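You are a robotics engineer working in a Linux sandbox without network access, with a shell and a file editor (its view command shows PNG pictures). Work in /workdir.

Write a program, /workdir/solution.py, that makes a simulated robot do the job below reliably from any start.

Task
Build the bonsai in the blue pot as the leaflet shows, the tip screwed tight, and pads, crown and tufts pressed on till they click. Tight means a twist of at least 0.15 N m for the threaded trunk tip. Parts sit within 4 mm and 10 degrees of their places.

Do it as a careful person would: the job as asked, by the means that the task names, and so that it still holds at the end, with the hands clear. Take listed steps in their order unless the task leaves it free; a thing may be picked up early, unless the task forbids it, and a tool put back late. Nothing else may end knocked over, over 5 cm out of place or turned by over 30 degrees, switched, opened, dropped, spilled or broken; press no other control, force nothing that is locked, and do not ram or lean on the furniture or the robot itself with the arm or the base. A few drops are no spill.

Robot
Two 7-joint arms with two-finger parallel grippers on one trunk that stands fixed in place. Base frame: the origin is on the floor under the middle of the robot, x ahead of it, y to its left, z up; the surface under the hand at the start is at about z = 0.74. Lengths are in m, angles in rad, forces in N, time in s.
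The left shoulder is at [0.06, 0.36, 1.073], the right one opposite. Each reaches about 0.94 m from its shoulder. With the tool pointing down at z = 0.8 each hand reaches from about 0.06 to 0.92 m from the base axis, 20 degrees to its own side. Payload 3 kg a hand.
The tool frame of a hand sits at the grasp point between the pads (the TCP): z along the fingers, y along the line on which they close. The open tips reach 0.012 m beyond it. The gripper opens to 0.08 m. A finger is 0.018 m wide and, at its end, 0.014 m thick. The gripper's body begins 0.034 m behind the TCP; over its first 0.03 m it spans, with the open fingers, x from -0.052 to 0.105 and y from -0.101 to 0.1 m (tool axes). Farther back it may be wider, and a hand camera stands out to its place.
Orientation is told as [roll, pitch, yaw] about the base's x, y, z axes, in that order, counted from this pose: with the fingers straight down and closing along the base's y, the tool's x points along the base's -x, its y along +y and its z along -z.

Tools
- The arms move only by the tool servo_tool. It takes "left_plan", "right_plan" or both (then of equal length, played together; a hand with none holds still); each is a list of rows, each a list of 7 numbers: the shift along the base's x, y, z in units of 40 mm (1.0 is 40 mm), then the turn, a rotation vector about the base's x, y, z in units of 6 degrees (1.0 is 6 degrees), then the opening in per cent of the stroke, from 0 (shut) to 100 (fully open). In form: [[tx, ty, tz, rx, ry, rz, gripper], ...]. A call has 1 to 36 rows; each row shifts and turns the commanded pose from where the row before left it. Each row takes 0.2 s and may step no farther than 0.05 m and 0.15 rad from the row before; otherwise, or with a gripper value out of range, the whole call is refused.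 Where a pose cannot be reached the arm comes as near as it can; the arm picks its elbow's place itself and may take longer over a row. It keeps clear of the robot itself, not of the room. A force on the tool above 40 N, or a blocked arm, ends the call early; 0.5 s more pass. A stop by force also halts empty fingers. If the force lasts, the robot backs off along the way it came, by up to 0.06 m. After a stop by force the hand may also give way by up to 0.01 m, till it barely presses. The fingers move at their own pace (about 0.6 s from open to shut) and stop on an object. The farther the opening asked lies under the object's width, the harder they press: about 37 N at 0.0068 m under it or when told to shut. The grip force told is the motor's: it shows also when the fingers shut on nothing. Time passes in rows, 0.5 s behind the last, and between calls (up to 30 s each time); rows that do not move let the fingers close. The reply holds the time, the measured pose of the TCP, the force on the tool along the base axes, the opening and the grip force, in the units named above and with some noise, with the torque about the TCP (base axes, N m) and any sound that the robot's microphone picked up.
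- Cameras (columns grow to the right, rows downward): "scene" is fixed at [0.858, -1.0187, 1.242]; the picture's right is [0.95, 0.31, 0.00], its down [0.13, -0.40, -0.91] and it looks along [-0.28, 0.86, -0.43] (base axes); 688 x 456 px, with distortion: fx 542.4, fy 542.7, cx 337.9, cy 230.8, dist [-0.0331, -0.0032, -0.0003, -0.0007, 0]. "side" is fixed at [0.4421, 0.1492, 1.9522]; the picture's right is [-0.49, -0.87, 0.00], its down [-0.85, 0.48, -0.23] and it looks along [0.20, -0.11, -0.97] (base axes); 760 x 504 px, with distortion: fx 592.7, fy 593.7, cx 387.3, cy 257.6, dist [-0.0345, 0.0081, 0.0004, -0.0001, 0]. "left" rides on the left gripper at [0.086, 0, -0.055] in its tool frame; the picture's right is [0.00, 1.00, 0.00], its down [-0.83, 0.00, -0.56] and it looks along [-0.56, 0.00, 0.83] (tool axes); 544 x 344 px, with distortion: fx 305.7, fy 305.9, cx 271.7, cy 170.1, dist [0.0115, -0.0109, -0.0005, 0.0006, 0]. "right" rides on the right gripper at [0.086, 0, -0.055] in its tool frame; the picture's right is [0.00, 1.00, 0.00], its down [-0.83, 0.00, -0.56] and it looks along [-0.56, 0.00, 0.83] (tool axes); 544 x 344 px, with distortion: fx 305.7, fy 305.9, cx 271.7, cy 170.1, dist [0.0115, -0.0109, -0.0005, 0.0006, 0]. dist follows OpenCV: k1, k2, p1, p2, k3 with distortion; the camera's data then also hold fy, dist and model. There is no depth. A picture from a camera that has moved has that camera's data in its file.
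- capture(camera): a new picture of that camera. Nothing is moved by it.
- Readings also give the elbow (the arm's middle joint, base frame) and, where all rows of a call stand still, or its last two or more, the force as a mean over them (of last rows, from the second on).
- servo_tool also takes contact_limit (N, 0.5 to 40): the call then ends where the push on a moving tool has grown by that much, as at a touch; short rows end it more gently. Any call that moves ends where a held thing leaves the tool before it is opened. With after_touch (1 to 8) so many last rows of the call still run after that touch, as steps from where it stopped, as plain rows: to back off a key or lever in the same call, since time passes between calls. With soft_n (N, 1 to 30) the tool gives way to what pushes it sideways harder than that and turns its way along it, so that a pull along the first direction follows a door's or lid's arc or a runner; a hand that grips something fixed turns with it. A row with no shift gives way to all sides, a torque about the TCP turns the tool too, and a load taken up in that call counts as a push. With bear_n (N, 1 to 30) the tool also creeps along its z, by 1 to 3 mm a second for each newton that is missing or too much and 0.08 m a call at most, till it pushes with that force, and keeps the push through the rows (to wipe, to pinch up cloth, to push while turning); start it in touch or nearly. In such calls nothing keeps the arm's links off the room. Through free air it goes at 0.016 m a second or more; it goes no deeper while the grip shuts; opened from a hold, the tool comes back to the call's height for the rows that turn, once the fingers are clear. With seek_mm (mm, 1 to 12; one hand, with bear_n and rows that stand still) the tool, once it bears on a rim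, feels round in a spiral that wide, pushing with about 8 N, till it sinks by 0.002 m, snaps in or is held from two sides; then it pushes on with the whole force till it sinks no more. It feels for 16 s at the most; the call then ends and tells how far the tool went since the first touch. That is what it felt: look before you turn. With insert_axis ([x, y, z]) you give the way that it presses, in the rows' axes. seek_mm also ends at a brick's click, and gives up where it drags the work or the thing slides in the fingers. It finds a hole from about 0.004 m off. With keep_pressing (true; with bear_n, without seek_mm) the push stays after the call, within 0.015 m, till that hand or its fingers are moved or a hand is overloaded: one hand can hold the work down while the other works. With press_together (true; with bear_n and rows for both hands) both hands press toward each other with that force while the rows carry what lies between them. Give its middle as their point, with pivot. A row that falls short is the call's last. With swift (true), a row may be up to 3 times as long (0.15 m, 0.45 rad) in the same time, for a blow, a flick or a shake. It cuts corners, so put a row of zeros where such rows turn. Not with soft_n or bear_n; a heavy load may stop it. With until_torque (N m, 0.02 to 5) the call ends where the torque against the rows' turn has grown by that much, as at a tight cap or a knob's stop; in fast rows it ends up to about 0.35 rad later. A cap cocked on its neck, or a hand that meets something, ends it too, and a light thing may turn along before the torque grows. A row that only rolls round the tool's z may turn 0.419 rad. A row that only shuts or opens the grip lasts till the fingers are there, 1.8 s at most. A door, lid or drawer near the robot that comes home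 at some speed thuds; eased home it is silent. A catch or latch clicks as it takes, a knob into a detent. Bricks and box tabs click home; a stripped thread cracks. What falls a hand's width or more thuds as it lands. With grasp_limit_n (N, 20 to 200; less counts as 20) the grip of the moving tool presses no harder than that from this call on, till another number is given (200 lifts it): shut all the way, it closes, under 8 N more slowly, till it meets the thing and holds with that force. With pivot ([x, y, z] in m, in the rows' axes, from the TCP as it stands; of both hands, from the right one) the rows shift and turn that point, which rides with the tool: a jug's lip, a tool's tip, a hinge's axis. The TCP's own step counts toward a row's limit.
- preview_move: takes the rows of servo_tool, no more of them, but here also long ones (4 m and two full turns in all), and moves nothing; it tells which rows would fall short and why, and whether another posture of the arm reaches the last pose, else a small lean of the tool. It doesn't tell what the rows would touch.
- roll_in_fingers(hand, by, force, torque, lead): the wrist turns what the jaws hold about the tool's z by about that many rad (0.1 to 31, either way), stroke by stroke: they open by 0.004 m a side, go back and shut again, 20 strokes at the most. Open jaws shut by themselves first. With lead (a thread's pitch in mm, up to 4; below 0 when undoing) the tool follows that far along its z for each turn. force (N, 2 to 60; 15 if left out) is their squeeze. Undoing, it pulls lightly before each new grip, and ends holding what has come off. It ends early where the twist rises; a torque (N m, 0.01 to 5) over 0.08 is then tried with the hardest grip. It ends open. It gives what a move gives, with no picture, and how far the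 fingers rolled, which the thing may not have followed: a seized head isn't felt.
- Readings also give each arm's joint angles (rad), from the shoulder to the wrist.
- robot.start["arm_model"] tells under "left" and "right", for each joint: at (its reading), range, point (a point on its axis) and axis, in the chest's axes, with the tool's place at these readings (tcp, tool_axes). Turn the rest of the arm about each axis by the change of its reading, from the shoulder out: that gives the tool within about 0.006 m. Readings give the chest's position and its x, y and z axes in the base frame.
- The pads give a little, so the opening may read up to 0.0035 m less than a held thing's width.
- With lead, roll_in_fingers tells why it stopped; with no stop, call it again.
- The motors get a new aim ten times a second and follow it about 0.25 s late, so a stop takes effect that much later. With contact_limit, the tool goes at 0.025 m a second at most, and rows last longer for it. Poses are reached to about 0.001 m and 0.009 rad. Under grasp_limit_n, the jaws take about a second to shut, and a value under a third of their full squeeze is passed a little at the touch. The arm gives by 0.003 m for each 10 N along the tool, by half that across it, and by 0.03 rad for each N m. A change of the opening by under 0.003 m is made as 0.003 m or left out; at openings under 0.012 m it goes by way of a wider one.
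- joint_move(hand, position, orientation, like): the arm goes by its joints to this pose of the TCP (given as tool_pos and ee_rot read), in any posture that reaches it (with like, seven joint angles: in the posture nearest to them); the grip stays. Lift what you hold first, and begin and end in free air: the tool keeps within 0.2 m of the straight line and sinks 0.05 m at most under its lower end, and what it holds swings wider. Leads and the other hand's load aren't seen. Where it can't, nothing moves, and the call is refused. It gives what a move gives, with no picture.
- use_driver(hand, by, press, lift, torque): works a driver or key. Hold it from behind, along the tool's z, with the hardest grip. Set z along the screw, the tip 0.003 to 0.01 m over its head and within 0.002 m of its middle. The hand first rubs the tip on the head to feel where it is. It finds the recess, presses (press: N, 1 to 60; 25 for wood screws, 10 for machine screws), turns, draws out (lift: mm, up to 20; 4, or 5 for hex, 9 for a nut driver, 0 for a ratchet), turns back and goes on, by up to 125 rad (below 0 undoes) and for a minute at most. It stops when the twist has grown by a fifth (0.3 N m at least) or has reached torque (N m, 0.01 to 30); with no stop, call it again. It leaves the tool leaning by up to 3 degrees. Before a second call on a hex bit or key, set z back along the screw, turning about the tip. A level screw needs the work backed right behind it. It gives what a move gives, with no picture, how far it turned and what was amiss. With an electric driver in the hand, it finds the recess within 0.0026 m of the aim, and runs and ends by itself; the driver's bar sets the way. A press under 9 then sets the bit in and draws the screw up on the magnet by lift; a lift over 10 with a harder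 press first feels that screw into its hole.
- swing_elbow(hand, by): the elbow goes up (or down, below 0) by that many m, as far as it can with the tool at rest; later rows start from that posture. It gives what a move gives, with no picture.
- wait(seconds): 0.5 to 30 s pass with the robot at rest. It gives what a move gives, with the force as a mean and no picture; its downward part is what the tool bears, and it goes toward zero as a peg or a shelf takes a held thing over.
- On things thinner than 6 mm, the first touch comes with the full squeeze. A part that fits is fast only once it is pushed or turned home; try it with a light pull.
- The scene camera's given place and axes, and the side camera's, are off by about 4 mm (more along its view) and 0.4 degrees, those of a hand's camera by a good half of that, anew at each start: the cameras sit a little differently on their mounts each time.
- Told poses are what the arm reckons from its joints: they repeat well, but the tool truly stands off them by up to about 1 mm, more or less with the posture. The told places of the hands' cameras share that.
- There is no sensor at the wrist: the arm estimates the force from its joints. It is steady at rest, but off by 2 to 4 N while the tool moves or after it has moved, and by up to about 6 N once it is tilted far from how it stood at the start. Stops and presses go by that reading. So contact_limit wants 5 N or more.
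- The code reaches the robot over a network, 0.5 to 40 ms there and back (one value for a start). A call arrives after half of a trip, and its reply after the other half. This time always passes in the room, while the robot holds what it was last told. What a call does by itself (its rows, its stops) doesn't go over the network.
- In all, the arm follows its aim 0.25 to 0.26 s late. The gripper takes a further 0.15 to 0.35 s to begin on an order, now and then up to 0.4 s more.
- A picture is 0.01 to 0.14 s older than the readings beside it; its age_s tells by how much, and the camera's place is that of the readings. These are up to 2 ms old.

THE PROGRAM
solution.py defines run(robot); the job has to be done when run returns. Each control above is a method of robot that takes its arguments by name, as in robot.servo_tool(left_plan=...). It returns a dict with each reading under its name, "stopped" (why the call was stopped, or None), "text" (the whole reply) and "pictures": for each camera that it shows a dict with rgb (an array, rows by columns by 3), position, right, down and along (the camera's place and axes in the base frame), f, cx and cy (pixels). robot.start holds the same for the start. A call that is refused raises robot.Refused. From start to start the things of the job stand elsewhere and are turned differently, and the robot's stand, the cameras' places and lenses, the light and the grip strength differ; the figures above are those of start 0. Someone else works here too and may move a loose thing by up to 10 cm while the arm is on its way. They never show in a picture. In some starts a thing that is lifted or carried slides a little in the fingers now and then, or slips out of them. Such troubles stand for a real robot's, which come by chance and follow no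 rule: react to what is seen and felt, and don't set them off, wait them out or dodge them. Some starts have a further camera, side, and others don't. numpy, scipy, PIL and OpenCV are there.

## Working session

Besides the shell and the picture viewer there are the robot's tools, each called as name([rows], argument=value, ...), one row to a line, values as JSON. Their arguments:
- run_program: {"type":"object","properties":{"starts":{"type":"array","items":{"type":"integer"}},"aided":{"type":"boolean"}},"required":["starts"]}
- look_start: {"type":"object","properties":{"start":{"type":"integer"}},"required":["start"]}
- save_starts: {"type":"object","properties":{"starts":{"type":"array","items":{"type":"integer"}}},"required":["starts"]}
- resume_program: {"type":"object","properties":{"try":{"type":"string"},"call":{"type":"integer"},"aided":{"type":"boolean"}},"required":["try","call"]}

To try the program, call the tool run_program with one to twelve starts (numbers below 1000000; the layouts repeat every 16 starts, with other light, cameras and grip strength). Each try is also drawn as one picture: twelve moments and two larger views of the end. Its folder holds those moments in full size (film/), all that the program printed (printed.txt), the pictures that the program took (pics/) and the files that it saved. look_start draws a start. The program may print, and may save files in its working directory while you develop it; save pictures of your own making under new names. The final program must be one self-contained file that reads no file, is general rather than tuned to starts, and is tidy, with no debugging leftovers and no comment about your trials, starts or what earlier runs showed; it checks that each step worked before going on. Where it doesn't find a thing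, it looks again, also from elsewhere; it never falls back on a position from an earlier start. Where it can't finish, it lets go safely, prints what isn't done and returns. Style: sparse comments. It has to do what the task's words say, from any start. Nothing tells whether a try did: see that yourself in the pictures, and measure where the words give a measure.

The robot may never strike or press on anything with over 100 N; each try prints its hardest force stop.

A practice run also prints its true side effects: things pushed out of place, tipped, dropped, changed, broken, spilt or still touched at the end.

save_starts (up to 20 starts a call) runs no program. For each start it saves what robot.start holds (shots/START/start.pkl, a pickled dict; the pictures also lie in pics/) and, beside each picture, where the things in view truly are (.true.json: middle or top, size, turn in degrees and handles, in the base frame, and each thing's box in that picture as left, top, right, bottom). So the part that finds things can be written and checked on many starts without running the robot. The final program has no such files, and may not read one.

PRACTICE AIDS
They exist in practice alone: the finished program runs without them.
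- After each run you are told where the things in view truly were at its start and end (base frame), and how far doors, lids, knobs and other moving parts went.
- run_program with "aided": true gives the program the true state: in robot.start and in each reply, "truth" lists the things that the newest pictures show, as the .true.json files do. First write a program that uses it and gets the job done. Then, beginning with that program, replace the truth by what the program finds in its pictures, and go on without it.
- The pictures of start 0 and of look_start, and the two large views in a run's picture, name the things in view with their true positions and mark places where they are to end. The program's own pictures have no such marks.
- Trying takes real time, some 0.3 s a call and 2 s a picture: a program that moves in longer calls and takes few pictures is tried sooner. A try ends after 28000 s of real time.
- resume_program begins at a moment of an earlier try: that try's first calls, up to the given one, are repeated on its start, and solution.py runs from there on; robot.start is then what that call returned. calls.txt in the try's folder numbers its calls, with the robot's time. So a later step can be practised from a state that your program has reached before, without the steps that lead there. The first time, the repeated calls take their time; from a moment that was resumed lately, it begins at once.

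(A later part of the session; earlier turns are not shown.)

```bash
cd /workdir; wc -l src/*.py; cat src/a_base.py src/b_models.py
```

```text
   86 src/a_base.py
  216 src/b_models.py
  242 src/c_view.py
   93 src/d_arm.py
  132 src/e_hand.py
  214 src/f_find.py
   82 src/g_bench.py
 1065 total
"""Builds the cloud bonsai kit with two arms, guided by the hand cameras."""
from functools import cached_property
from itertools import combinations

import cv2
import numpy as np
from scipy.interpolate import CubicSpline
from scipy.spatial.distance import cdist
from scipy.spatial.transform import Rotation

MM = 1e-3
UP = np.array([0.0, 0.0, 1.0])
DOWNWARD = np.diag([-1.0, 1.0, -1.0])
HANDS = ("left", "right")


# ---------------------------------------------------------------- geometry

def unit(v):
    v = np.asarray(v, float)
    return v / np.maximum(np.linalg.norm(v, axis=-1, keepdims=True), 1e-12)


def norm(v):
    return float(np.linalg.norm(v))


def turn(rotvec):
    return cv2.Rodrigues(np.asarray(rotvec, float))[0]


def rotvec(R):
    return Rotation.from_matrix(R).as_rotvec()


def yawed(angle):
    return turn(UP * angle)


def align(a, b):
    """The smallest turn that takes direction a to direction b."""
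    axis = np.cross(unit(a), unit(b))
    return turn(unit(axis) * np.arctan2(norm(axis), unit(a) @ unit(b)))


def pose(R=None, p=(0, 0, 0)):
    T = np.eye(4)
    T[:3, 3] = p
    if R is not None:
        T[:3, :3] = R
    return T


def inverse(T):
    return pose(T[:3, :3].T, -T[:3, :3].T @ T[:3, 3])


def apply(T, points):
    return np.asarray(points, float) @ T[:3, :3].T + T[:3, 3]


def shifted(T, by):
    return pose(T[:3, :3], T[:3, 3] + by)


def nudged(T, step):
    """T shifted by step[:3] and turned about its origin by step[3:]."""
    return pose(turn(step[3:]) @ T[:3, :3], T[:3, 3] + step[:3])


def difference(A, B):
    """The shift and turn that take pose B to pose A."""
    return np.r_[A[:3, 3] - B[:3, 3], rotvec(A[:3, :3] @ B[:3, :3].T)]


def heading(v):
    return float(np.arctan2(v[1], v[0]))


def tilt_of(T):
    return float(np.arccos(np.clip(T[2, 2], -1, 1)))


def ring(x, y, z, r, n=16):
    a = np.arange(n) * 2 * np.pi / n
    return np.c_[x + r * np.cos(a), y + r * np.sin(a), np.full(n, z)]


# ---------------------------------------------------------------- the kit (mm; built parts share the pot's axes)

BARK, DISC, HOLE, PEG, RIM, IN_MOSS, STEEL, LEAF, BLOSSOM, STONE, BLANK = range(1, 12)
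# The mix of red, green and blue in which a material stands out; all zero means any contrast.
MATERIALS = {m: np.array(mix, float) for m, mix in {
    BARK: (-0.33, -0.33, -0.33), DISC: (0.4, 0.3, 0.4), HOLE: (-0.4, -0.3, -0.4), PEG: (-1.5, 1.5, 0),
    RIM: (0, -1, 1), IN_MOSS: (0, -1, 1), STEEL: (0, 0, 0), LEAF: (-0.6, 0, -0.2), BLOSSOM: (0.5, -1, 0),
    STONE: (0, 0, 0)}.items()}
# How far a material's contour strays from its model, in mm.
ROUGHNESS = np.array([1, 0.7, 0.1, 0.1, 0.2, 0.5, 0.2, 0.3, 1.5, 1.5, 0.8, 1]) * MM
COVERS = [(DISC, BARK), (HOLE, DISC), (PEG, BARK), (STEEL, IN_MOSS), (STEEL, RIM), (PEG, IN_MOSS), (STEEL, DISC),
          (STEEL, HOLE), (STEEL, BARK)]

SECTION_HEIGHT, SECTION_PITCH = 25.5, 26.0
PEG_FOOT, PEG_LENGTH = 28.0, 9.0
# foot and top as (x, y, radius), the coloured disc's radius, and each twig's nodes up to its peg
SECTIONS = {
    "red": ((0, 0, 20.9), (-4, 0, 18.8), 16.65,
            [[(-21, 4, 13.5), (-50, 6, 11), (-72, 25, 10.6), (-85, 32, 19), (-88, 33, 25)],
             [(-21, 4, 13.5), (-51, 7, 10.6), (-82, -14.6, 9), (-99, -24, 18), (-104, -25, 25)]]),
    "yellow": ((-4, 0, 18.9), (4, -1, 17.4), 15.28,
               [[(17, 1, 13), (52, -3, 10.5), (82, -15.5, 9.3), (100, -21.5, 17.5), (104, -22, 25)],
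                [(17, -1, 13), (48, -3.5, 10.8), (69.7, 22.5, 9.6), (81.5, 33, 18.4), (86, 34, 25)]]),
    "blue": ((4, -1, 17.7), (2, 3, 16.1), 13.85,
             [[(0, 13, 13), (5, 39, 10.7), (18.7, 59, 9.7), (26, 71.3, 17.5), (27, 74, 25)],
              [(1, 13, 13), (4, 39, 10.2), (-19, 56, 9.2), (-29.7, 66.5, 17.5), (-30, 70, 25)]]),
    "white": ((2, 3, 16.1), (-3, 0, 14.8), 12.55,
              [[(-11, -1, 13), (-32, 0.2, 10.5), (-44, -4.6, 10.5), (-54, -7.4, 17.2), (-56, -8, 25)]]),
    "orange": ((-3, 0, 14.9), (0, 0, 13.1), 10.83,
               [[(11, -1, 12.7), (26, -8.6, 12), (43, -7.7, 12), (49.3, -6.8, 18), (52, -8, 25)]]),
}
POT_HALF = (105, 70)
MOSS, RIM_TOP, STUMP_TOP, ROD_TOP, STUD_TOP = 43.5, 47.0, 57.5, 186.0, 198.7
ROD = (-8, 16)
HOLLOW_DEPTH = 6.0
HOLLOWS = {"large rock": (66, -34, 16.7), "medium rock": (74, 28, 13.65), "small rock": (-72, -36, 10.65)}
TUFT_PEGS = [(24, -40, 46.3), (-36, -40, 46.3)]
# (height, radius) pairs of the round parts
PROFILES = {
    "large rock": [(0, 15), (10, 15.5), (18, 17.6), (28, 15), (36, 9.5), (40, 3)],
    "medium rock": [(0, 12), (8, 12.3), (14, 13.5), (22, 11.5), (28, 7.3), (31, 2.3)],
    "small rock": [(0, 9), (7, 9.3), (12, 10.8), (18, 9.5), (23.5, 6), (26, 2)],
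    "tuft": [(0, 9.6), (5.4, 13.9), (10.7, 14.1), (17.2, 11.6), (21.4, 4.9)],
    "pad": [(0, 21), (6, 25.9), (12, 25.3), (19, 20.9), (23.9, 7)],
    "crown": [(0, 21), (7, 26.5), (15, 26.5), (25, 21), (31, 7)],
    "tip": [(0, 13), (15.2, 12.8), (26.2, 7.2), (30, 4)],
}
TIP_PEG_FOOT = 30.0
LEAFLET_WIDTH = 0.42


class Model:
    """A body as convex pieces, each a material and its corner points; higher pieces cover lower ones."""

    def __init__(self, pieces):
        pieces = sorted(pieces, key=lambda piece: piece[1][:, 2].max())
        self.points = np.vstack([points for _, points in pieces]) * MM
        ends = np.cumsum([0] + [len(points) for _, points in pieces])
        self.pieces = [(m, np.arange(ends[i], ends[i + 1])) for i, (m, _) in enumerate(pieces)]


def box(x0, x1, y0, y1, z0, z1):
    return np.array([[x, y, z] for x in (x0, x1) for y in (y0, y1) for z in (z0, z1)], float)


def lathe(x, y, profile, n=16):
    return np.vstack([ring(x, y, z, r, n) for z, r in profile])


def twig_line(nodes, n=12):
    line = CubicSpline(np.linspace(0, 1, len(nodes)), nodes, bc_type="natural")(np.linspace(0, 1, n + 1))
    return line, np.linspace(5.8, 2.8, n + 1)


def twig_pieces(nodes):
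    line, radii = twig_line(nodes)
    along = unit(np.gradient(line, axis=0))
    side = unit(np.cross(UP, line[-1] - line[0]))
    side = unit(side - along * (along @ side)[:, None])
    circle = ring(0, 0, 0, 1, 12)
    rings = line[:, None] + radii[:, None, None] * (side[:, None] * circle[:, :1]
                                                    + np.cross(along, side)[:, None] * circle[:, 1:2])
    return [(BARK, np.vstack(rings[i:i + 2])) for i in range(len(line) - 1)]


def peg_pieces(x, y, z):
    return [(BARK, lathe(x, y, [(z - 3.3, 5.9), (z, 5.9)])),
            (PEG, lathe(x, y, [(z, 2.04), (z + PEG_LENGTH - 1.1, 2.04), (z + PEG_LENGTH - 0.1, 1.04)], 12))]


def section_pieces(name):
    foot, top, disc, twigs = SECTIONS[name]
    h = SECTION_HEIGHT
    pieces = [(BARK, np.vstack([ring(foot[0], foot[1], 0, foot[2]), ring(top[0], top[1], h - 0.1, top[2])])),
              (DISC, ring(top[0], top[1], h, disc, 32))]
    pieces.append((HOLE, box(-4.11, 4.11, -4.11, 4.11, h + 0.02, h + 0.02)))
    for nodes in twigs:
        pieces += twig_pieces(nodes) + peg_pieces(*nodes[-1][:2], PEG_FOOT)
    return pieces


def rod_pieces(above):
    x, y = ROD
    return [(STEEL, box(x - 4, x + 4, y - 4, y + 4, above, ROD_TOP)),
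            (STEEL, lathe(x, y, [(ROD_TOP, 2.9), (STUD_TOP - 1, 2.9), (STUD_TOP, 1.9)]))]


def tray_pieces():
    (x, y), wall, rim = POT_HALF, 5.8, RIM_TOP
    pieces = []
    for s in (-1, 1):
        pieces.append((RIM, np.vstack([box(12 - x, x - 12, s * (y - wall), s * (y - wall), MOSS, rim),
                                       box(12 - x, x - 12, s * y, s * y, rim, rim)])))
        pieces.append((RIM, np.vstack([box(s * (x - wall), s * (x - wall), 12 - y, y - 12, MOSS, rim),
                                       box(s * x, s * x, 12 - y, y - 12, rim, rim)])))
        pieces += [(BLANK, box(s * (x - 14), s * (x + 2), t * (y - 14), t * (y + 2), MOSS, rim + 1)) for t in (-1, 1)]
    pieces += [(IN_MOSS, ring(hx, hy, MOSS, r, 32)) for hx, hy, r in HOLLOWS.values()]
    for px, py, pz in TUFT_PEGS:
        pieces += [(IN_MOSS, lathe(px, py, [(MOSS, 5.75), (pz, 5.75)])),
                   (BLANK, lathe(px, py, [(pz, 2), (pz + PEG_LENGTH, 2)]))]
    return pieces + [(IN_MOSS, lathe(*ROD, [(MOSS, 28.5), (STUMP_TOP, 20.9)]))]


def part_pieces(kind):
    if kind in SECTIONS:
        return section_pieces(kind)
    if kind == "tip":
        return [(BARK, lathe(0, 0, PROFILES[kind][:3])), (BARK, lathe(0, 0, PROFILES[kind][2:]))] + peg_pieces(
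            0, 0, TIP_PEG_FOOT)
    material = STONE if kind in HOLLOWS else BLOSSOM if kind == "tuft" else LEAF
    return [(material, lathe(0, 0, PROFILES[kind], 24))]


def finger_pieces(width):
    """Both fingers in the tool frame, in m."""
    pieces = []
    for s in (-1, 1):
        inner = s * width / 2 / MM
        tip = box(-9.5, 9.5, inner, inner + s * 15, -10, 12)
        shank = np.vstack([box(-10, 10, inner + s * 4, inner + s * 15, -10, -10),
                           box(-11, 11, inner + s * 14, inner + s * 27, -50, -26)])
        pieces += [tip * MM, shank * MM]
    return pieces


def balls_at(points, radius):
    points = np.reshape(points, (-1, 3))
    return np.c_[points, np.broadcast_to(radius, len(points))]


def spaced(corners, step):
    """Points along the line through the corners."""
    corners = np.asarray(corners, float)
    run = np.r_[0, np.cumsum(np.linalg.norm(np.diff(corners, axis=0), axis=1))]
    at = np.linspace(0, run[-1], int(run[-1] / step) + 2)
    return np.column_stack([np.interp(at, run, column) for column in corners.T])


def shell_balls(x, y, profile):
    rings = [ring(x, y, z - 2, max(r - 2, 0), int(r) + 1) for z, r in spaced([*profile, (profile[-1][0], 0)], 7)]
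    return balls_at(np.vstack(rings), 3)


def peg_balls(x, y, z):
    return np.array([[x, y, z - 3, 6], [x, y, z + 3, 2.5], [x, y, z + PEG_LENGTH - 2, 2.5]])


def twig_balls(name):
    return np.vstack([balls for nodes in SECTIONS[name][3]
                      for balls in (balls_at(*twig_line(nodes, 18)), peg_balls(*nodes[-1][:2], PEG_FOOT))]) * MM


def part_balls(kind):
    if kind in SECTIONS:
        foot, top = SECTIONS[kind][:2]
        body = [shell_balls(*foot[:2], [(3, foot[2]), (10, foot[2])]),
                shell_balls(*top[:2], [(17, top[2]), (SECTION_HEIGHT, top[2])])]
        return np.vstack([np.vstack(body) * MM, twig_balls(kind)])
    pegs = [peg_balls(0, 0, TIP_PEG_FOOT)] if kind == "tip" else []
    return np.vstack([shell_balls(0, 0, PROFILES[kind]), *pegs]) * MM


def pot_balls():
    x, y = np.array(POT_HALF) - 3
    walls = [spaced([(x, y, z), (-x, y, z), (-x, -y, z), (x, -y, z), (x, y, z)], 8) for z in (14, 29, RIM_TOP - 3)]
    moss = [spaced([(9 - x, row, MOSS - 3), (x - 9, row, MOSS - 3)], 13) for row in np.arange(9 - y, y, 13)]
    return np.vstack([balls_at(np.vstack(walls + moss), 3.3), shell_balls(*ROD, [(MOSS, 28.5), (STUMP_TOP, 21)]),
                      balls_at(spaced([(*ROD, STUMP_TOP), (*ROD, ROD_TOP - 4)], 4), 5.4),
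                      balls_at(spaced([(*ROD, ROD_TOP), (*ROD, STUD_TOP - 2.5)], 3), 3.2),
                      *(peg_balls(*peg) for peg in TUFT_PEGS)]) * MM


class Step:
    """One part's seat in the pot's frame, how far above it the part enters, and the section that bears it."""

    def __init__(self, kind, seat, entry, on=None):
        self.kind, self.seat, self.entry, self.on = kind, pose(None, np.array(seat) * MM), entry * MM, on
        self.name = kind + " section" * (kind in SECTIONS) + (f" on the {on.name}" if on else "")


def leaflet_steps():
    rocks = [Step(kind, (x, y, MOSS - HOLLOW_DEPTH), HOLLOW_DEPTH) for kind, (x, y, _) in HOLLOWS.items()]
    tufts = [Step("tuft", peg, PEG_LENGTH) for peg in TUFT_PEGS]
    levels = STUMP_TOP + SECTION_PITCH * np.arange(len(SECTIONS) + 1)
    trunk = [Step(name, (*ROD, z), STUD_TOP - z) for name, z in zip([*SECTIONS, "tip"], levels)]
    pads = [Step("pad", (*np.add(ROD, nodes[-1][:2]), z + PEG_FOOT), PEG_LENGTH, section)
            for section, z in zip(trunk[:-1], levels) for nodes in SECTIONS[section.kind][3]]
    return rocks + tufts + trunk + pads + [Step("crown", (*ROD, levels[-1] + TIP_PEG_FOOT), PEG_LENGTH, trunk[-1])]


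KINDS = [*SECTIONS, *PROFILES]
MODELS = {kind: Model(part_pieces(kind)) for kind in KINDS}
BALLS = {kind: part_balls(kind) for kind in KINDS}
POT_BALLS = pot_balls()
```

```bash
cd /workdir; cat src/c_view.py src/d_arm.py
```

```text
# ---------------------------------------------------------------- pictures and edge fitting

MOUNT_SPREAD = np.array([0.003, 0.003, 0.003, 0.005, 0.005, 0.005, 0.004])


def ramp(x, low, high):
    return np.clip((x - low) / (high - low), 0, 1)


def stone_colour(view, red, blue, bright):
    """Greyer than the table round about, and not in deep shade."""
    around = [cv2.resize(cv2.medianBlur(np.uint8(np.clip(x[::3, ::3], 0, 255)), 31), x.shape[::-1]).astype(np.float32)
              for x in (blue * 250 + 128, bright * 150)]
    greyer = blue - np.maximum((around[0] - 128) / 250, -0.02)
    return ramp(greyer, 0.02, 0.06) * ramp(np.abs(red), 0.16, 0.1) * ramp(bright * 150 / (around[1] + 1), 0.55, 0.75)


COLOURS = {
    "table": lambda view, r, b, v: ramp(np.abs(r), 0.2, 0.12) * ramp(np.abs(b - 0.06), 0.26, 0.18) * ramp(v, 0.5, 0.65),
    "board": lambda view, r, b, v: ramp(np.abs(r - 0.2), 0.2, 0.14) * ramp(np.abs(b + 0.4), 0.28, 0.22) * ramp(v, 0.5, 0.65),
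    "rim": lambda view, r, b, v: ramp(b - r, 0.15, 0.4) * ramp(r, 0, -0.1),
    "leaf": lambda view, r, b, v: ramp(r, -0.12, -0.26) * ramp(b, 0, -0.12),
    "lime": lambda view, r, b, v: ramp(r, -0.12, -0.26) * ramp(b - r, -0.05, -0.3),
    "tuft": lambda view, r, b, v: ramp(r, 0.22, 0.38) * ramp(b, 0.16, 0.27),
    "bark": lambda view, r, b, v: ramp(v, 0.68, 0.48) * ramp(r - b, 0.05, 0.17) * ramp(r, 0, 0.1),
    "red": lambda view, r, b, v: ramp(r, 0.6, 0.8) * ramp(np.abs(b), 0.27, 0.17) * ramp(v, 0.35, 0.5),
    "yellow": lambda view, r, b, v: ramp(b, -0.55, -0.75) * ramp(np.abs(r - 0.05), 0.25, 0.15) * ramp(v, 0.45, 0.6),
    "blue": lambda view, r, b, v: ramp(b, 0.3, 0.48) * ramp(r, -0.15, -0.28) * ramp(v, 0.4, 0.55),
    "orange": lambda view, r, b, v: ramp(r, 0.33, 0.48) * ramp(b, -0.25, -0.42) * ramp(v, 0.45, 0.6),
    "white": lambda view, r, b, v: ramp(np.abs(r + 0.02), 0.18, 0.1) * ramp(b, -0.02, 0.06) * ramp(v, 0.6, 0.9),
    "stone": stone_colour,
}


class View:
    """A picture with its camera; `mount` is the hand's shared correction of the told camera pose."""

    def __init__(self, picture, mount, gain, tool, width):
        self.rgb = cv2.GaussianBlur(np.asarray(picture["rgb"], np.float32), (0, 0), 0.6)
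        self.size = np.array(self.rgb.shape[1::-1])
        axes = np.array([picture[k] for k in ("right", "down", "along")], float).T
        self.told = pose(Rotation.from_matrix(axes).as_matrix(), picture["position"])
        self.told_focal = np.array([picture["f"], picture.get("fy", picture["f"])], float)
        self.centre = np.array([picture["cx"], picture["cy"]], float)
        self.dist = np.array(picture.get("dist", np.zeros(5)), float)
        self.mount, self.gain, self.tool, self.width = mount, gain, tool, width
        self.layers = {}

    @property
    def camera(self):
        return self.told @ nudged(np.eye(4), self.mount[:6])

    @property
    def focal(self):
        return self.told_focal * (1 + self.mount[6])

    def local(self, points):
        camera = self.camera
        return (np.asarray(points, float) - camera[:3, 3]) @ camera[:3, :3]

    def project(self, points):
        q = self.local(points)
        z = np.maximum(q[..., 2], 1e-3)
        x, y = q[..., 0] / z, q[..., 1] / z
        k1, k2, p1, p2, k3 = self.dist
        r2 = np.minimum(x * x + y * y, 1.5)
        k = 1 + r2 * (k1 + r2 * (k2 + r2 * k3))
        xy = np.stack([x * k + 2 * p1 * x * y + p2 * (r2 + 2 * x * x),
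                       y * k + 2 * p2 * x * y + p1 * (r2 + 2 * y * y)], -1)
        return xy * self.focal + self.centre

    def rays(self, pixels):
        matrix = np.array([[self.focal[0], 0, self.centre[0]], [0, self.focal[1], self.centre[1]], [0, 0, 1]])
        xy = cv2.undistortPoints(np.asarray(pixels, float).reshape(-1, 1, 2), matrix, self.dist).reshape(-1, 2)
        return unit(np.c_[xy, np.ones(len(xy))] @ self.camera[:3, :3].T)

    def at_height(self, pixels, z):
        rays, eye = self.rays(pixels), self.camera[:3, 3]
        return eye + rays * ((z - eye[2]) / np.minimum(rays[:, 2], -0.05))[:, None]

    def inside(self, uv, margin=2):
        return np.all((uv >= margin) & (uv <= self.size - 1 - margin), -1)

    def sample(self, uv, image=None):
        image = self.rgb if image is None else image
        grid = np.asarray(uv, np.float32).reshape(len(uv), -1, 2)
        values = cv2.remap(image, grid, None, cv2.INTER_LINEAR, borderMode=cv2.BORDER_REPLICATE)
        return values.reshape(uv.shape[:-1] + image.shape[2:])

    def paint(self, canvas, points, value):
        if np.all(self.local(points)[:, 2] > 0.005):
            corners = np.clip(self.project(points), -3000, 3000).astype(np.float32)
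            cv2.fillConvexPoly(canvas, np.int32(cv2.convexHull(corners) * 16), value, shift=4)

    @cached_property
    def colour(self):
        """Redness, blueness and brightness, all against the table's."""
        rgb = self.rgb * np.float32(self.gain) + 0.03
        return np.log(rgb[..., 0] / rgb[..., 1]), np.log(rgb[..., 2] / rgb[..., 1]), rgb.max(-1)

    def layer(self, name):
        """How well each pixel has the named colour, from 0 to 1."""
        if name not in self.layers:
            self.layers[name] = COLOURS[name](self, *self.colour)
        return self.layers[name]

    def fingers(self):
        """The mask of the hand's own fingers."""
        mask = np.zeros(self.rgb.shape[:2], np.uint8)
        for piece in finger_pieces(self.width):
            self.paint(mask, apply(self.tool, piece), 1)
        return cv2.dilate(mask, np.ones((7, 7), np.uint8)) > 0


def outline(view, model, T, hidden=None, spacing=2.5):
    """Visible contour samples of a model: (corner a, corner b, blend, image normal, material)."""
    world = apply(T, model.points)
    uv = view.project(world)
    ahead = view.local(world)[:, 2] > 0.005
    layer = np.zeros(view.rgb.shape[:2], np.uint8)
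    found = []
    for material, index in model.pieces:
        if not ahead[index].all() or np.abs(uv[index]).max() > 3000:
            continue
        hull = index[cv2.convexHull(uv[index].astype(np.float32), returnPoints=False).ravel()]
        cv2.fillConvexPoly(layer, np.int32(uv[hull] * 16), material, shift=4)
        if material == BLANK:
            continue
        after = np.roll(hull, -1)
        side = uv[after] - uv[hull]
        length = np.linalg.norm(side, axis=1) + 1e-9
        ends = np.cumsum(length)
        along = np.arange(spacing / 2, ends[-1], spacing)
        k = np.searchsorted(ends, along)
        normal = side[k, ::-1] / length[k, None] * [1, -1]
        found.append((hull[k], after[k], 1 - (ends[k] - along) / length[k], normal, np.full(len(k), material)))
    if not found:
        return None
    a, b, blend, normal, material = (np.concatenate(x) for x in zip(*found))
    at = uv[a] + (uv[b] - uv[a]) * blend[:, None]
    keep = view.inside(at, 4)
    inner, outer = (np.int32(np.clip(at + normal * s, 0, view.size - 1) + 0.5) for s in (-1.5, 2))
    keep &= (layer[inner[:, 1], inner[:, 0]] == material) & (layer[outer[:, 1], outer[:, 0]] != material)
    beyond = layer[outer[:, 1], outer[:, 0]]
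    keep &= beyond != BLANK
    for covering, covered in COVERS:
        keep &= (material != covered) | (beyond != covering)
    if hidden is not None:
        keep &= ~hidden[inner[:, 1], inner[:, 0]] & ~hidden[outer[:, 1], outer[:, 0]]
    return tuple(x[keep] for x in (a, b, blend, normal, material)) if keep.any() else None


def edge_strength(view, at, normal, material, offsets):
    """How much like the material's border the picture looks at each offset along the normals."""
    steps = np.r_[offsets[0] - 1, offsets[0] - 0.5, offsets, offsets[-1] + 0.5, offsets[-1] + 1]
    line = at[:, None] + normal[:, None] * steps[:, None]
    across = normal[:, None, ::-1] * [1, -1]
    colour = sum(view.sample(line + across * k) for k in (-1, 0, 1)) / 3
    change = colour[:, :-4] - colour[:, 4:]
    level = (colour[:, :-4] + colour[:, 4:]).mean(-1) / 2 + 25
    strength = np.zeros(change.shape[:2])
    for m in np.unique(material):
        rows, mix = material == m, MATERIALS[m]
        strength[rows] = change[rows] @ mix if np.any(mix) else np.linalg.norm(change[rows], axis=-1) * 0.6
    return strength, level


def find_edges(view, at, normal, material, reach):
    """The nearest clear border along each normal: (pixels, weights)."""
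    offsets = np.arange(-reach, reach + 0.1, 0.5)
    strength, level = edge_strength(view, at, normal, material, offsets)
    peak = (strength[:, 1:-1] >= strength[:, :-2]) & (strength[:, 1:-1] > strength[:, 2:])
    contrast = (strength / level)[:, 1:-1]
    merit = peak * np.clip(contrast, 0, 0.5) * np.exp(-0.5 * (offsets[1:-1] / (0.7 * reach)) ** 2)
    best, rows = merit.argmax(1), np.arange(len(at))
    low, mid, high = (strength[rows, best + k] for k in range(3))
    offset = offsets[best + 1] + 0.25 * (high - low) / np.maximum(2 * mid - low - high, 1e-6)
    weight = (merit[rows, best] > 0) * np.clip((contrast[rows, best] - 0.03) / 0.12, 0, 1)
    return at + normal * np.where(weight > 0, offset, 0)[:, None], weight


class Fit:
    """A fitted pose, its covariance, and per material the share of the contour that was seen."""

    def __init__(self, T, covariance, seen):
        self.T, self.covariance, self.seen = T, covariance, seen

    def share(self, *materials):
        hits = [self.seen[m] for m in materials or self.seen if m in self.seen]
        return float(np.concatenate(hits).mean()) if hits else 0.0


def fit_pose(model, start, views, spread, reaches=(6, 4, 3, 2), prior=None, hidden=None, mounts=()):
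    """Slides the model's contours onto the pictures' edges.

    spread is the doubt about `prior` (shift, turn; base axes); `mounts` are refined along with the pose."""
    T = start
    prior = start if prior is None else prior
    hidden = hidden or [view.fingers() for view in views]
    spread = np.concatenate([spread] + [MOUNT_SPREAD] * len(mounts))
    covariance, seen = np.diag(spread ** 2), {}
    for reach in reaches:
        blocks = [edge_equations(view, model, T, mask, reach, mounts) for view, mask in zip(views, hidden)]
        blocks = [block for block in blocks if block is not None]
        if not blocks:
            return Fit(T, covariance, {})
        J, miss, weight, noise, material = (np.concatenate(x) for x in zip(*blocks))
        offset = np.concatenate([difference(T, prior), *mounts])
        step = np.zeros(len(spread))
        for _ in range(5):
            w = (weight / noise) ** 2 / (1 + ((miss + J @ step) / np.maximum(noise, reach / 4)) ** 2) / 4
            covariance = np.linalg.inv((J.T * w) @ J + np.diag(spread ** -2))
            step = -covariance @ ((J.T * w) @ miss + offset / spread ** 2)
        T = nudged(T, step[:6])
        for i, mount in enumerate(mounts):
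            mount += step[6 + 7 * i:13 + 7 * i]
        hit = (weight > 0.2) & (np.abs(miss + J @ step) < 1.5 * noise)
        seen = {m: hit[material == m] for m in np.unique(material)}
    return Fit(T, covariance[:6, :6], seen)


def edge_equations(view, model, T, hidden, reach, mounts):
    """Per contour sample: the derivatives of its miss, the miss, its weight, its noise and its material."""
    samples = outline(view, model, T, hidden)
    if samples is None:
        return None
    a, b, blend, normal, material = samples
    local = model.points[a] + (model.points[b] - model.points[a]) * blend[:, None]
    at = view.project(apply(T, local))
    noise = np.hypot(0.4, ROUGHNESS[material] * view.focal[0] / view.local(apply(T, local))[:, 2])
    edge, weight = find_edges(view, at, normal, material, max(reach, np.round(2 * np.median(noise))))
    J = np.zeros((len(at), 6 + 7 * len(mounts)))
    for i, step in enumerate(np.eye(6) * 1e-5):
        J[:, i] = ((view.project(apply(nudged(T, step), local)) - at) * normal).sum(1) / 1e-5
    for k, mount in enumerate(mounts):
        for i in range(7 if mount is view.mount else 0):
            mount[i] += 1e-5
            J[:, 6 + 7 * k + i] = ((view.project(apply(T, local)) - at) * normal).sum(1) / 1e-5
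            mount[i] -= 1e-5
    return J, ((at - edge) * normal).sum(1), weight, noise, material


# ---------------------------------------------------------------- reach and clearance

class Chain:
    """An arm's kinematics, for many postures at once."""

    def __init__(self, model, chest):
        self.at, self.range = np.array(model["at"]), np.array(model["range"])
        self.axis = unit(np.array(model["axis"]) @ chest[:3, :3].T)
        self.point = apply(chest, model["point"])
        self.tool = chest @ pose(Rotation.from_matrix(np.array(model["tool_axes"]).T).as_matrix(), model["tcp"])

    def forward(self, q):
        """Tool poses, and each joint's axis and a point on it."""
        T = np.tile(np.eye(4), (len(q), 1, 1))
        axes, points, step = np.zeros((len(q), 7, 3)), np.zeros((len(q), 7, 3)), T.copy()
        for j, (axis, point) in enumerate(zip(self.axis, self.point)):
            axes[:, j], points[:, j] = T[:, :3, :3] @ axis, T[:, :3, :3] @ point + T[:, :3, 3]
            step[:, :3, :3] = Rotation.from_rotvec(np.outer(q[:, j] - self.at[j], axis)).as_matrix()
            step[:, :3, 3] = point - step[:, :3, :3] @ point
            T = T @ step
        return T @ self.tool, axes, points

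    def solve(self, goals, seed=None):
        """Postures for the goals with the elbow up, and how far each keeps from the joints' ends (below 0: missed)."""
        low, high = self.range.T
        q = np.tile(self.at if seed is None else seed, (len(goals), 1))
        for _ in range(30):
            T, axes, points = self.forward(q)
            spin = Rotation.from_matrix(goals[:, :3, :3] @ T[:, :3, :3].transpose(0, 2, 1)).as_rotvec()
            miss = np.c_[goals[:, :3, 3] - T[:, :3, 3], 0.3 * spin]
            J = np.concatenate([np.cross(axes, T[:, None, :3, 3] - points), 0.3 * axes], -1)
            drift = -q * [0, 0, 0.3, 0, 0.05, 0, 0]
            rest = miss - np.einsum("nji,nj->ni", J, drift)
            step = drift + (J @ np.linalg.solve(J.transpose(0, 2, 1) @ J + 4e-4 * np.eye(6), rest[..., None]))[..., 0]
            q = q + step / np.maximum(np.abs(step[:, :6]).max(1, keepdims=True) / 0.35, 1)
            q[:, :6] = np.clip(q[:, :6], low[:6] + [0, 0, 0, STRAIGHT, 0, 0], high[:6])
        middle = (low[6] + high[6]) / 2
        q[:, 6] = (q[:, 6] - middle + np.pi) % (2 * np.pi) - np.pi + middle
        slack = np.minimum(q - low - [0, 0, 0, STRAIGHT, 0, 0, 0], high - q).min(1)
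        missed = np.linalg.norm(miss, axis=1)
        return np.clip(q, low, high), np.where(missed < 0.002, slack, -missed)

    def links(self, q):
        """Balls that cover the wrist and the forearm."""
        _, axes, points = self.forward(q)
        wrist, elbow, side = points[:, 5], points[:, 3], axes[:, 5]
        centres = [wrist + (elbow - wrist) * along + side * aside
                   for along in (0, 0.25, 0.5, 0.75) for aside in (-0.06, 0, 0.06)]
        return np.concatenate([np.stack(centres, 1), np.full((len(q), len(centres), 1), 0.057)], -1)


STRAIGHT = 0.42  # the elbow's reading, above its lower end, at full stretch
# The hand in the tool frame, as boxes (x0, x1, y0, y1, z0, z1) with a rounding radius, in mm.
HAND_BOXES = [(-20, 20, -101, 101, -45, -34, 0), (-27, 27, -102, 102, -60, -45, 0), (-32, 32, -103, 103, -107, -60, 0),
              (-53, -28, -16, 16, -85, -44, 0), (73, 106, -16, 16, -86, -50, 0), (28, 55, -8, 8, -102, -78, 0),
              (55, 80, -8, 8, -92, -68, 0), (-25, 25, -92, 92, -140, -107, 0), (0, 0, 0, 0, -215, -112, 46)]


def hand_boxes(width):
    y = width / 2 / MM
    fingers = [(-x, x, *sorted((s * (y + y0), s * (y + y1))), z0, z1, 0) for s in (-1, 1)
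               for x, y0, y1, z0, z1 in ((9.5, 0, 15, -10, 12), (10, 4, 21, -20, -10), (11, 8, 27, -34, -20))]
    return np.array(fingers + HAND_BOXES, float) * MM


def placed(T, balls):
    return np.c_[apply(T, balls[:, :3]), balls[:, 3]]


def hand_gap(tools, width, balls, floor):
    """For each tool pose, the least distance from the hand to the balls and to the floor."""
    boxes = hand_boxes(width)
    centre, half = (boxes[:, 1:6:2] + boxes[:, 0:6:2]) / 2, (boxes[:, 1:6:2] - boxes[:, 0:6:2]) / 2
    up = tools[:, 2, :3]
    lowest = (tools[:, 2, 3, None] + up @ centre.T - np.abs(up) @ half.T - boxes[:, 6]).min(1)
    gap = np.full(len(tools), 0.1)
    for i, T in enumerate(tools):
        local = (balls[:, :3] - T[:3, 3]) @ T[:3, :3]
        near = np.all(np.abs(local - [0.026, 0, -0.125]) < np.array([0.12, 0.145, 0.18]) + balls[:, 3:], 1)
        if near.any():
            outside = np.abs(local[near, None] - centre) - half
            depth = np.linalg.norm(np.maximum(outside, 0), axis=-1) + np.minimum(outside.max(-1), 0)
            gap[i] = (depth - boxes[:, 6] - balls[near, 3:]).min()
    return gap, lowest - floor


def ball_gap(movers, balls):
    """For each set of moving balls, its least distance to the fixed ones."""
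    if not len(balls):
        return np.full(len(movers), 0.1)
    return np.array([(cdist(m[:, :3], balls[:, :3]) - m[:, 3:] - balls[:, 3]).min() for m in movers])
```

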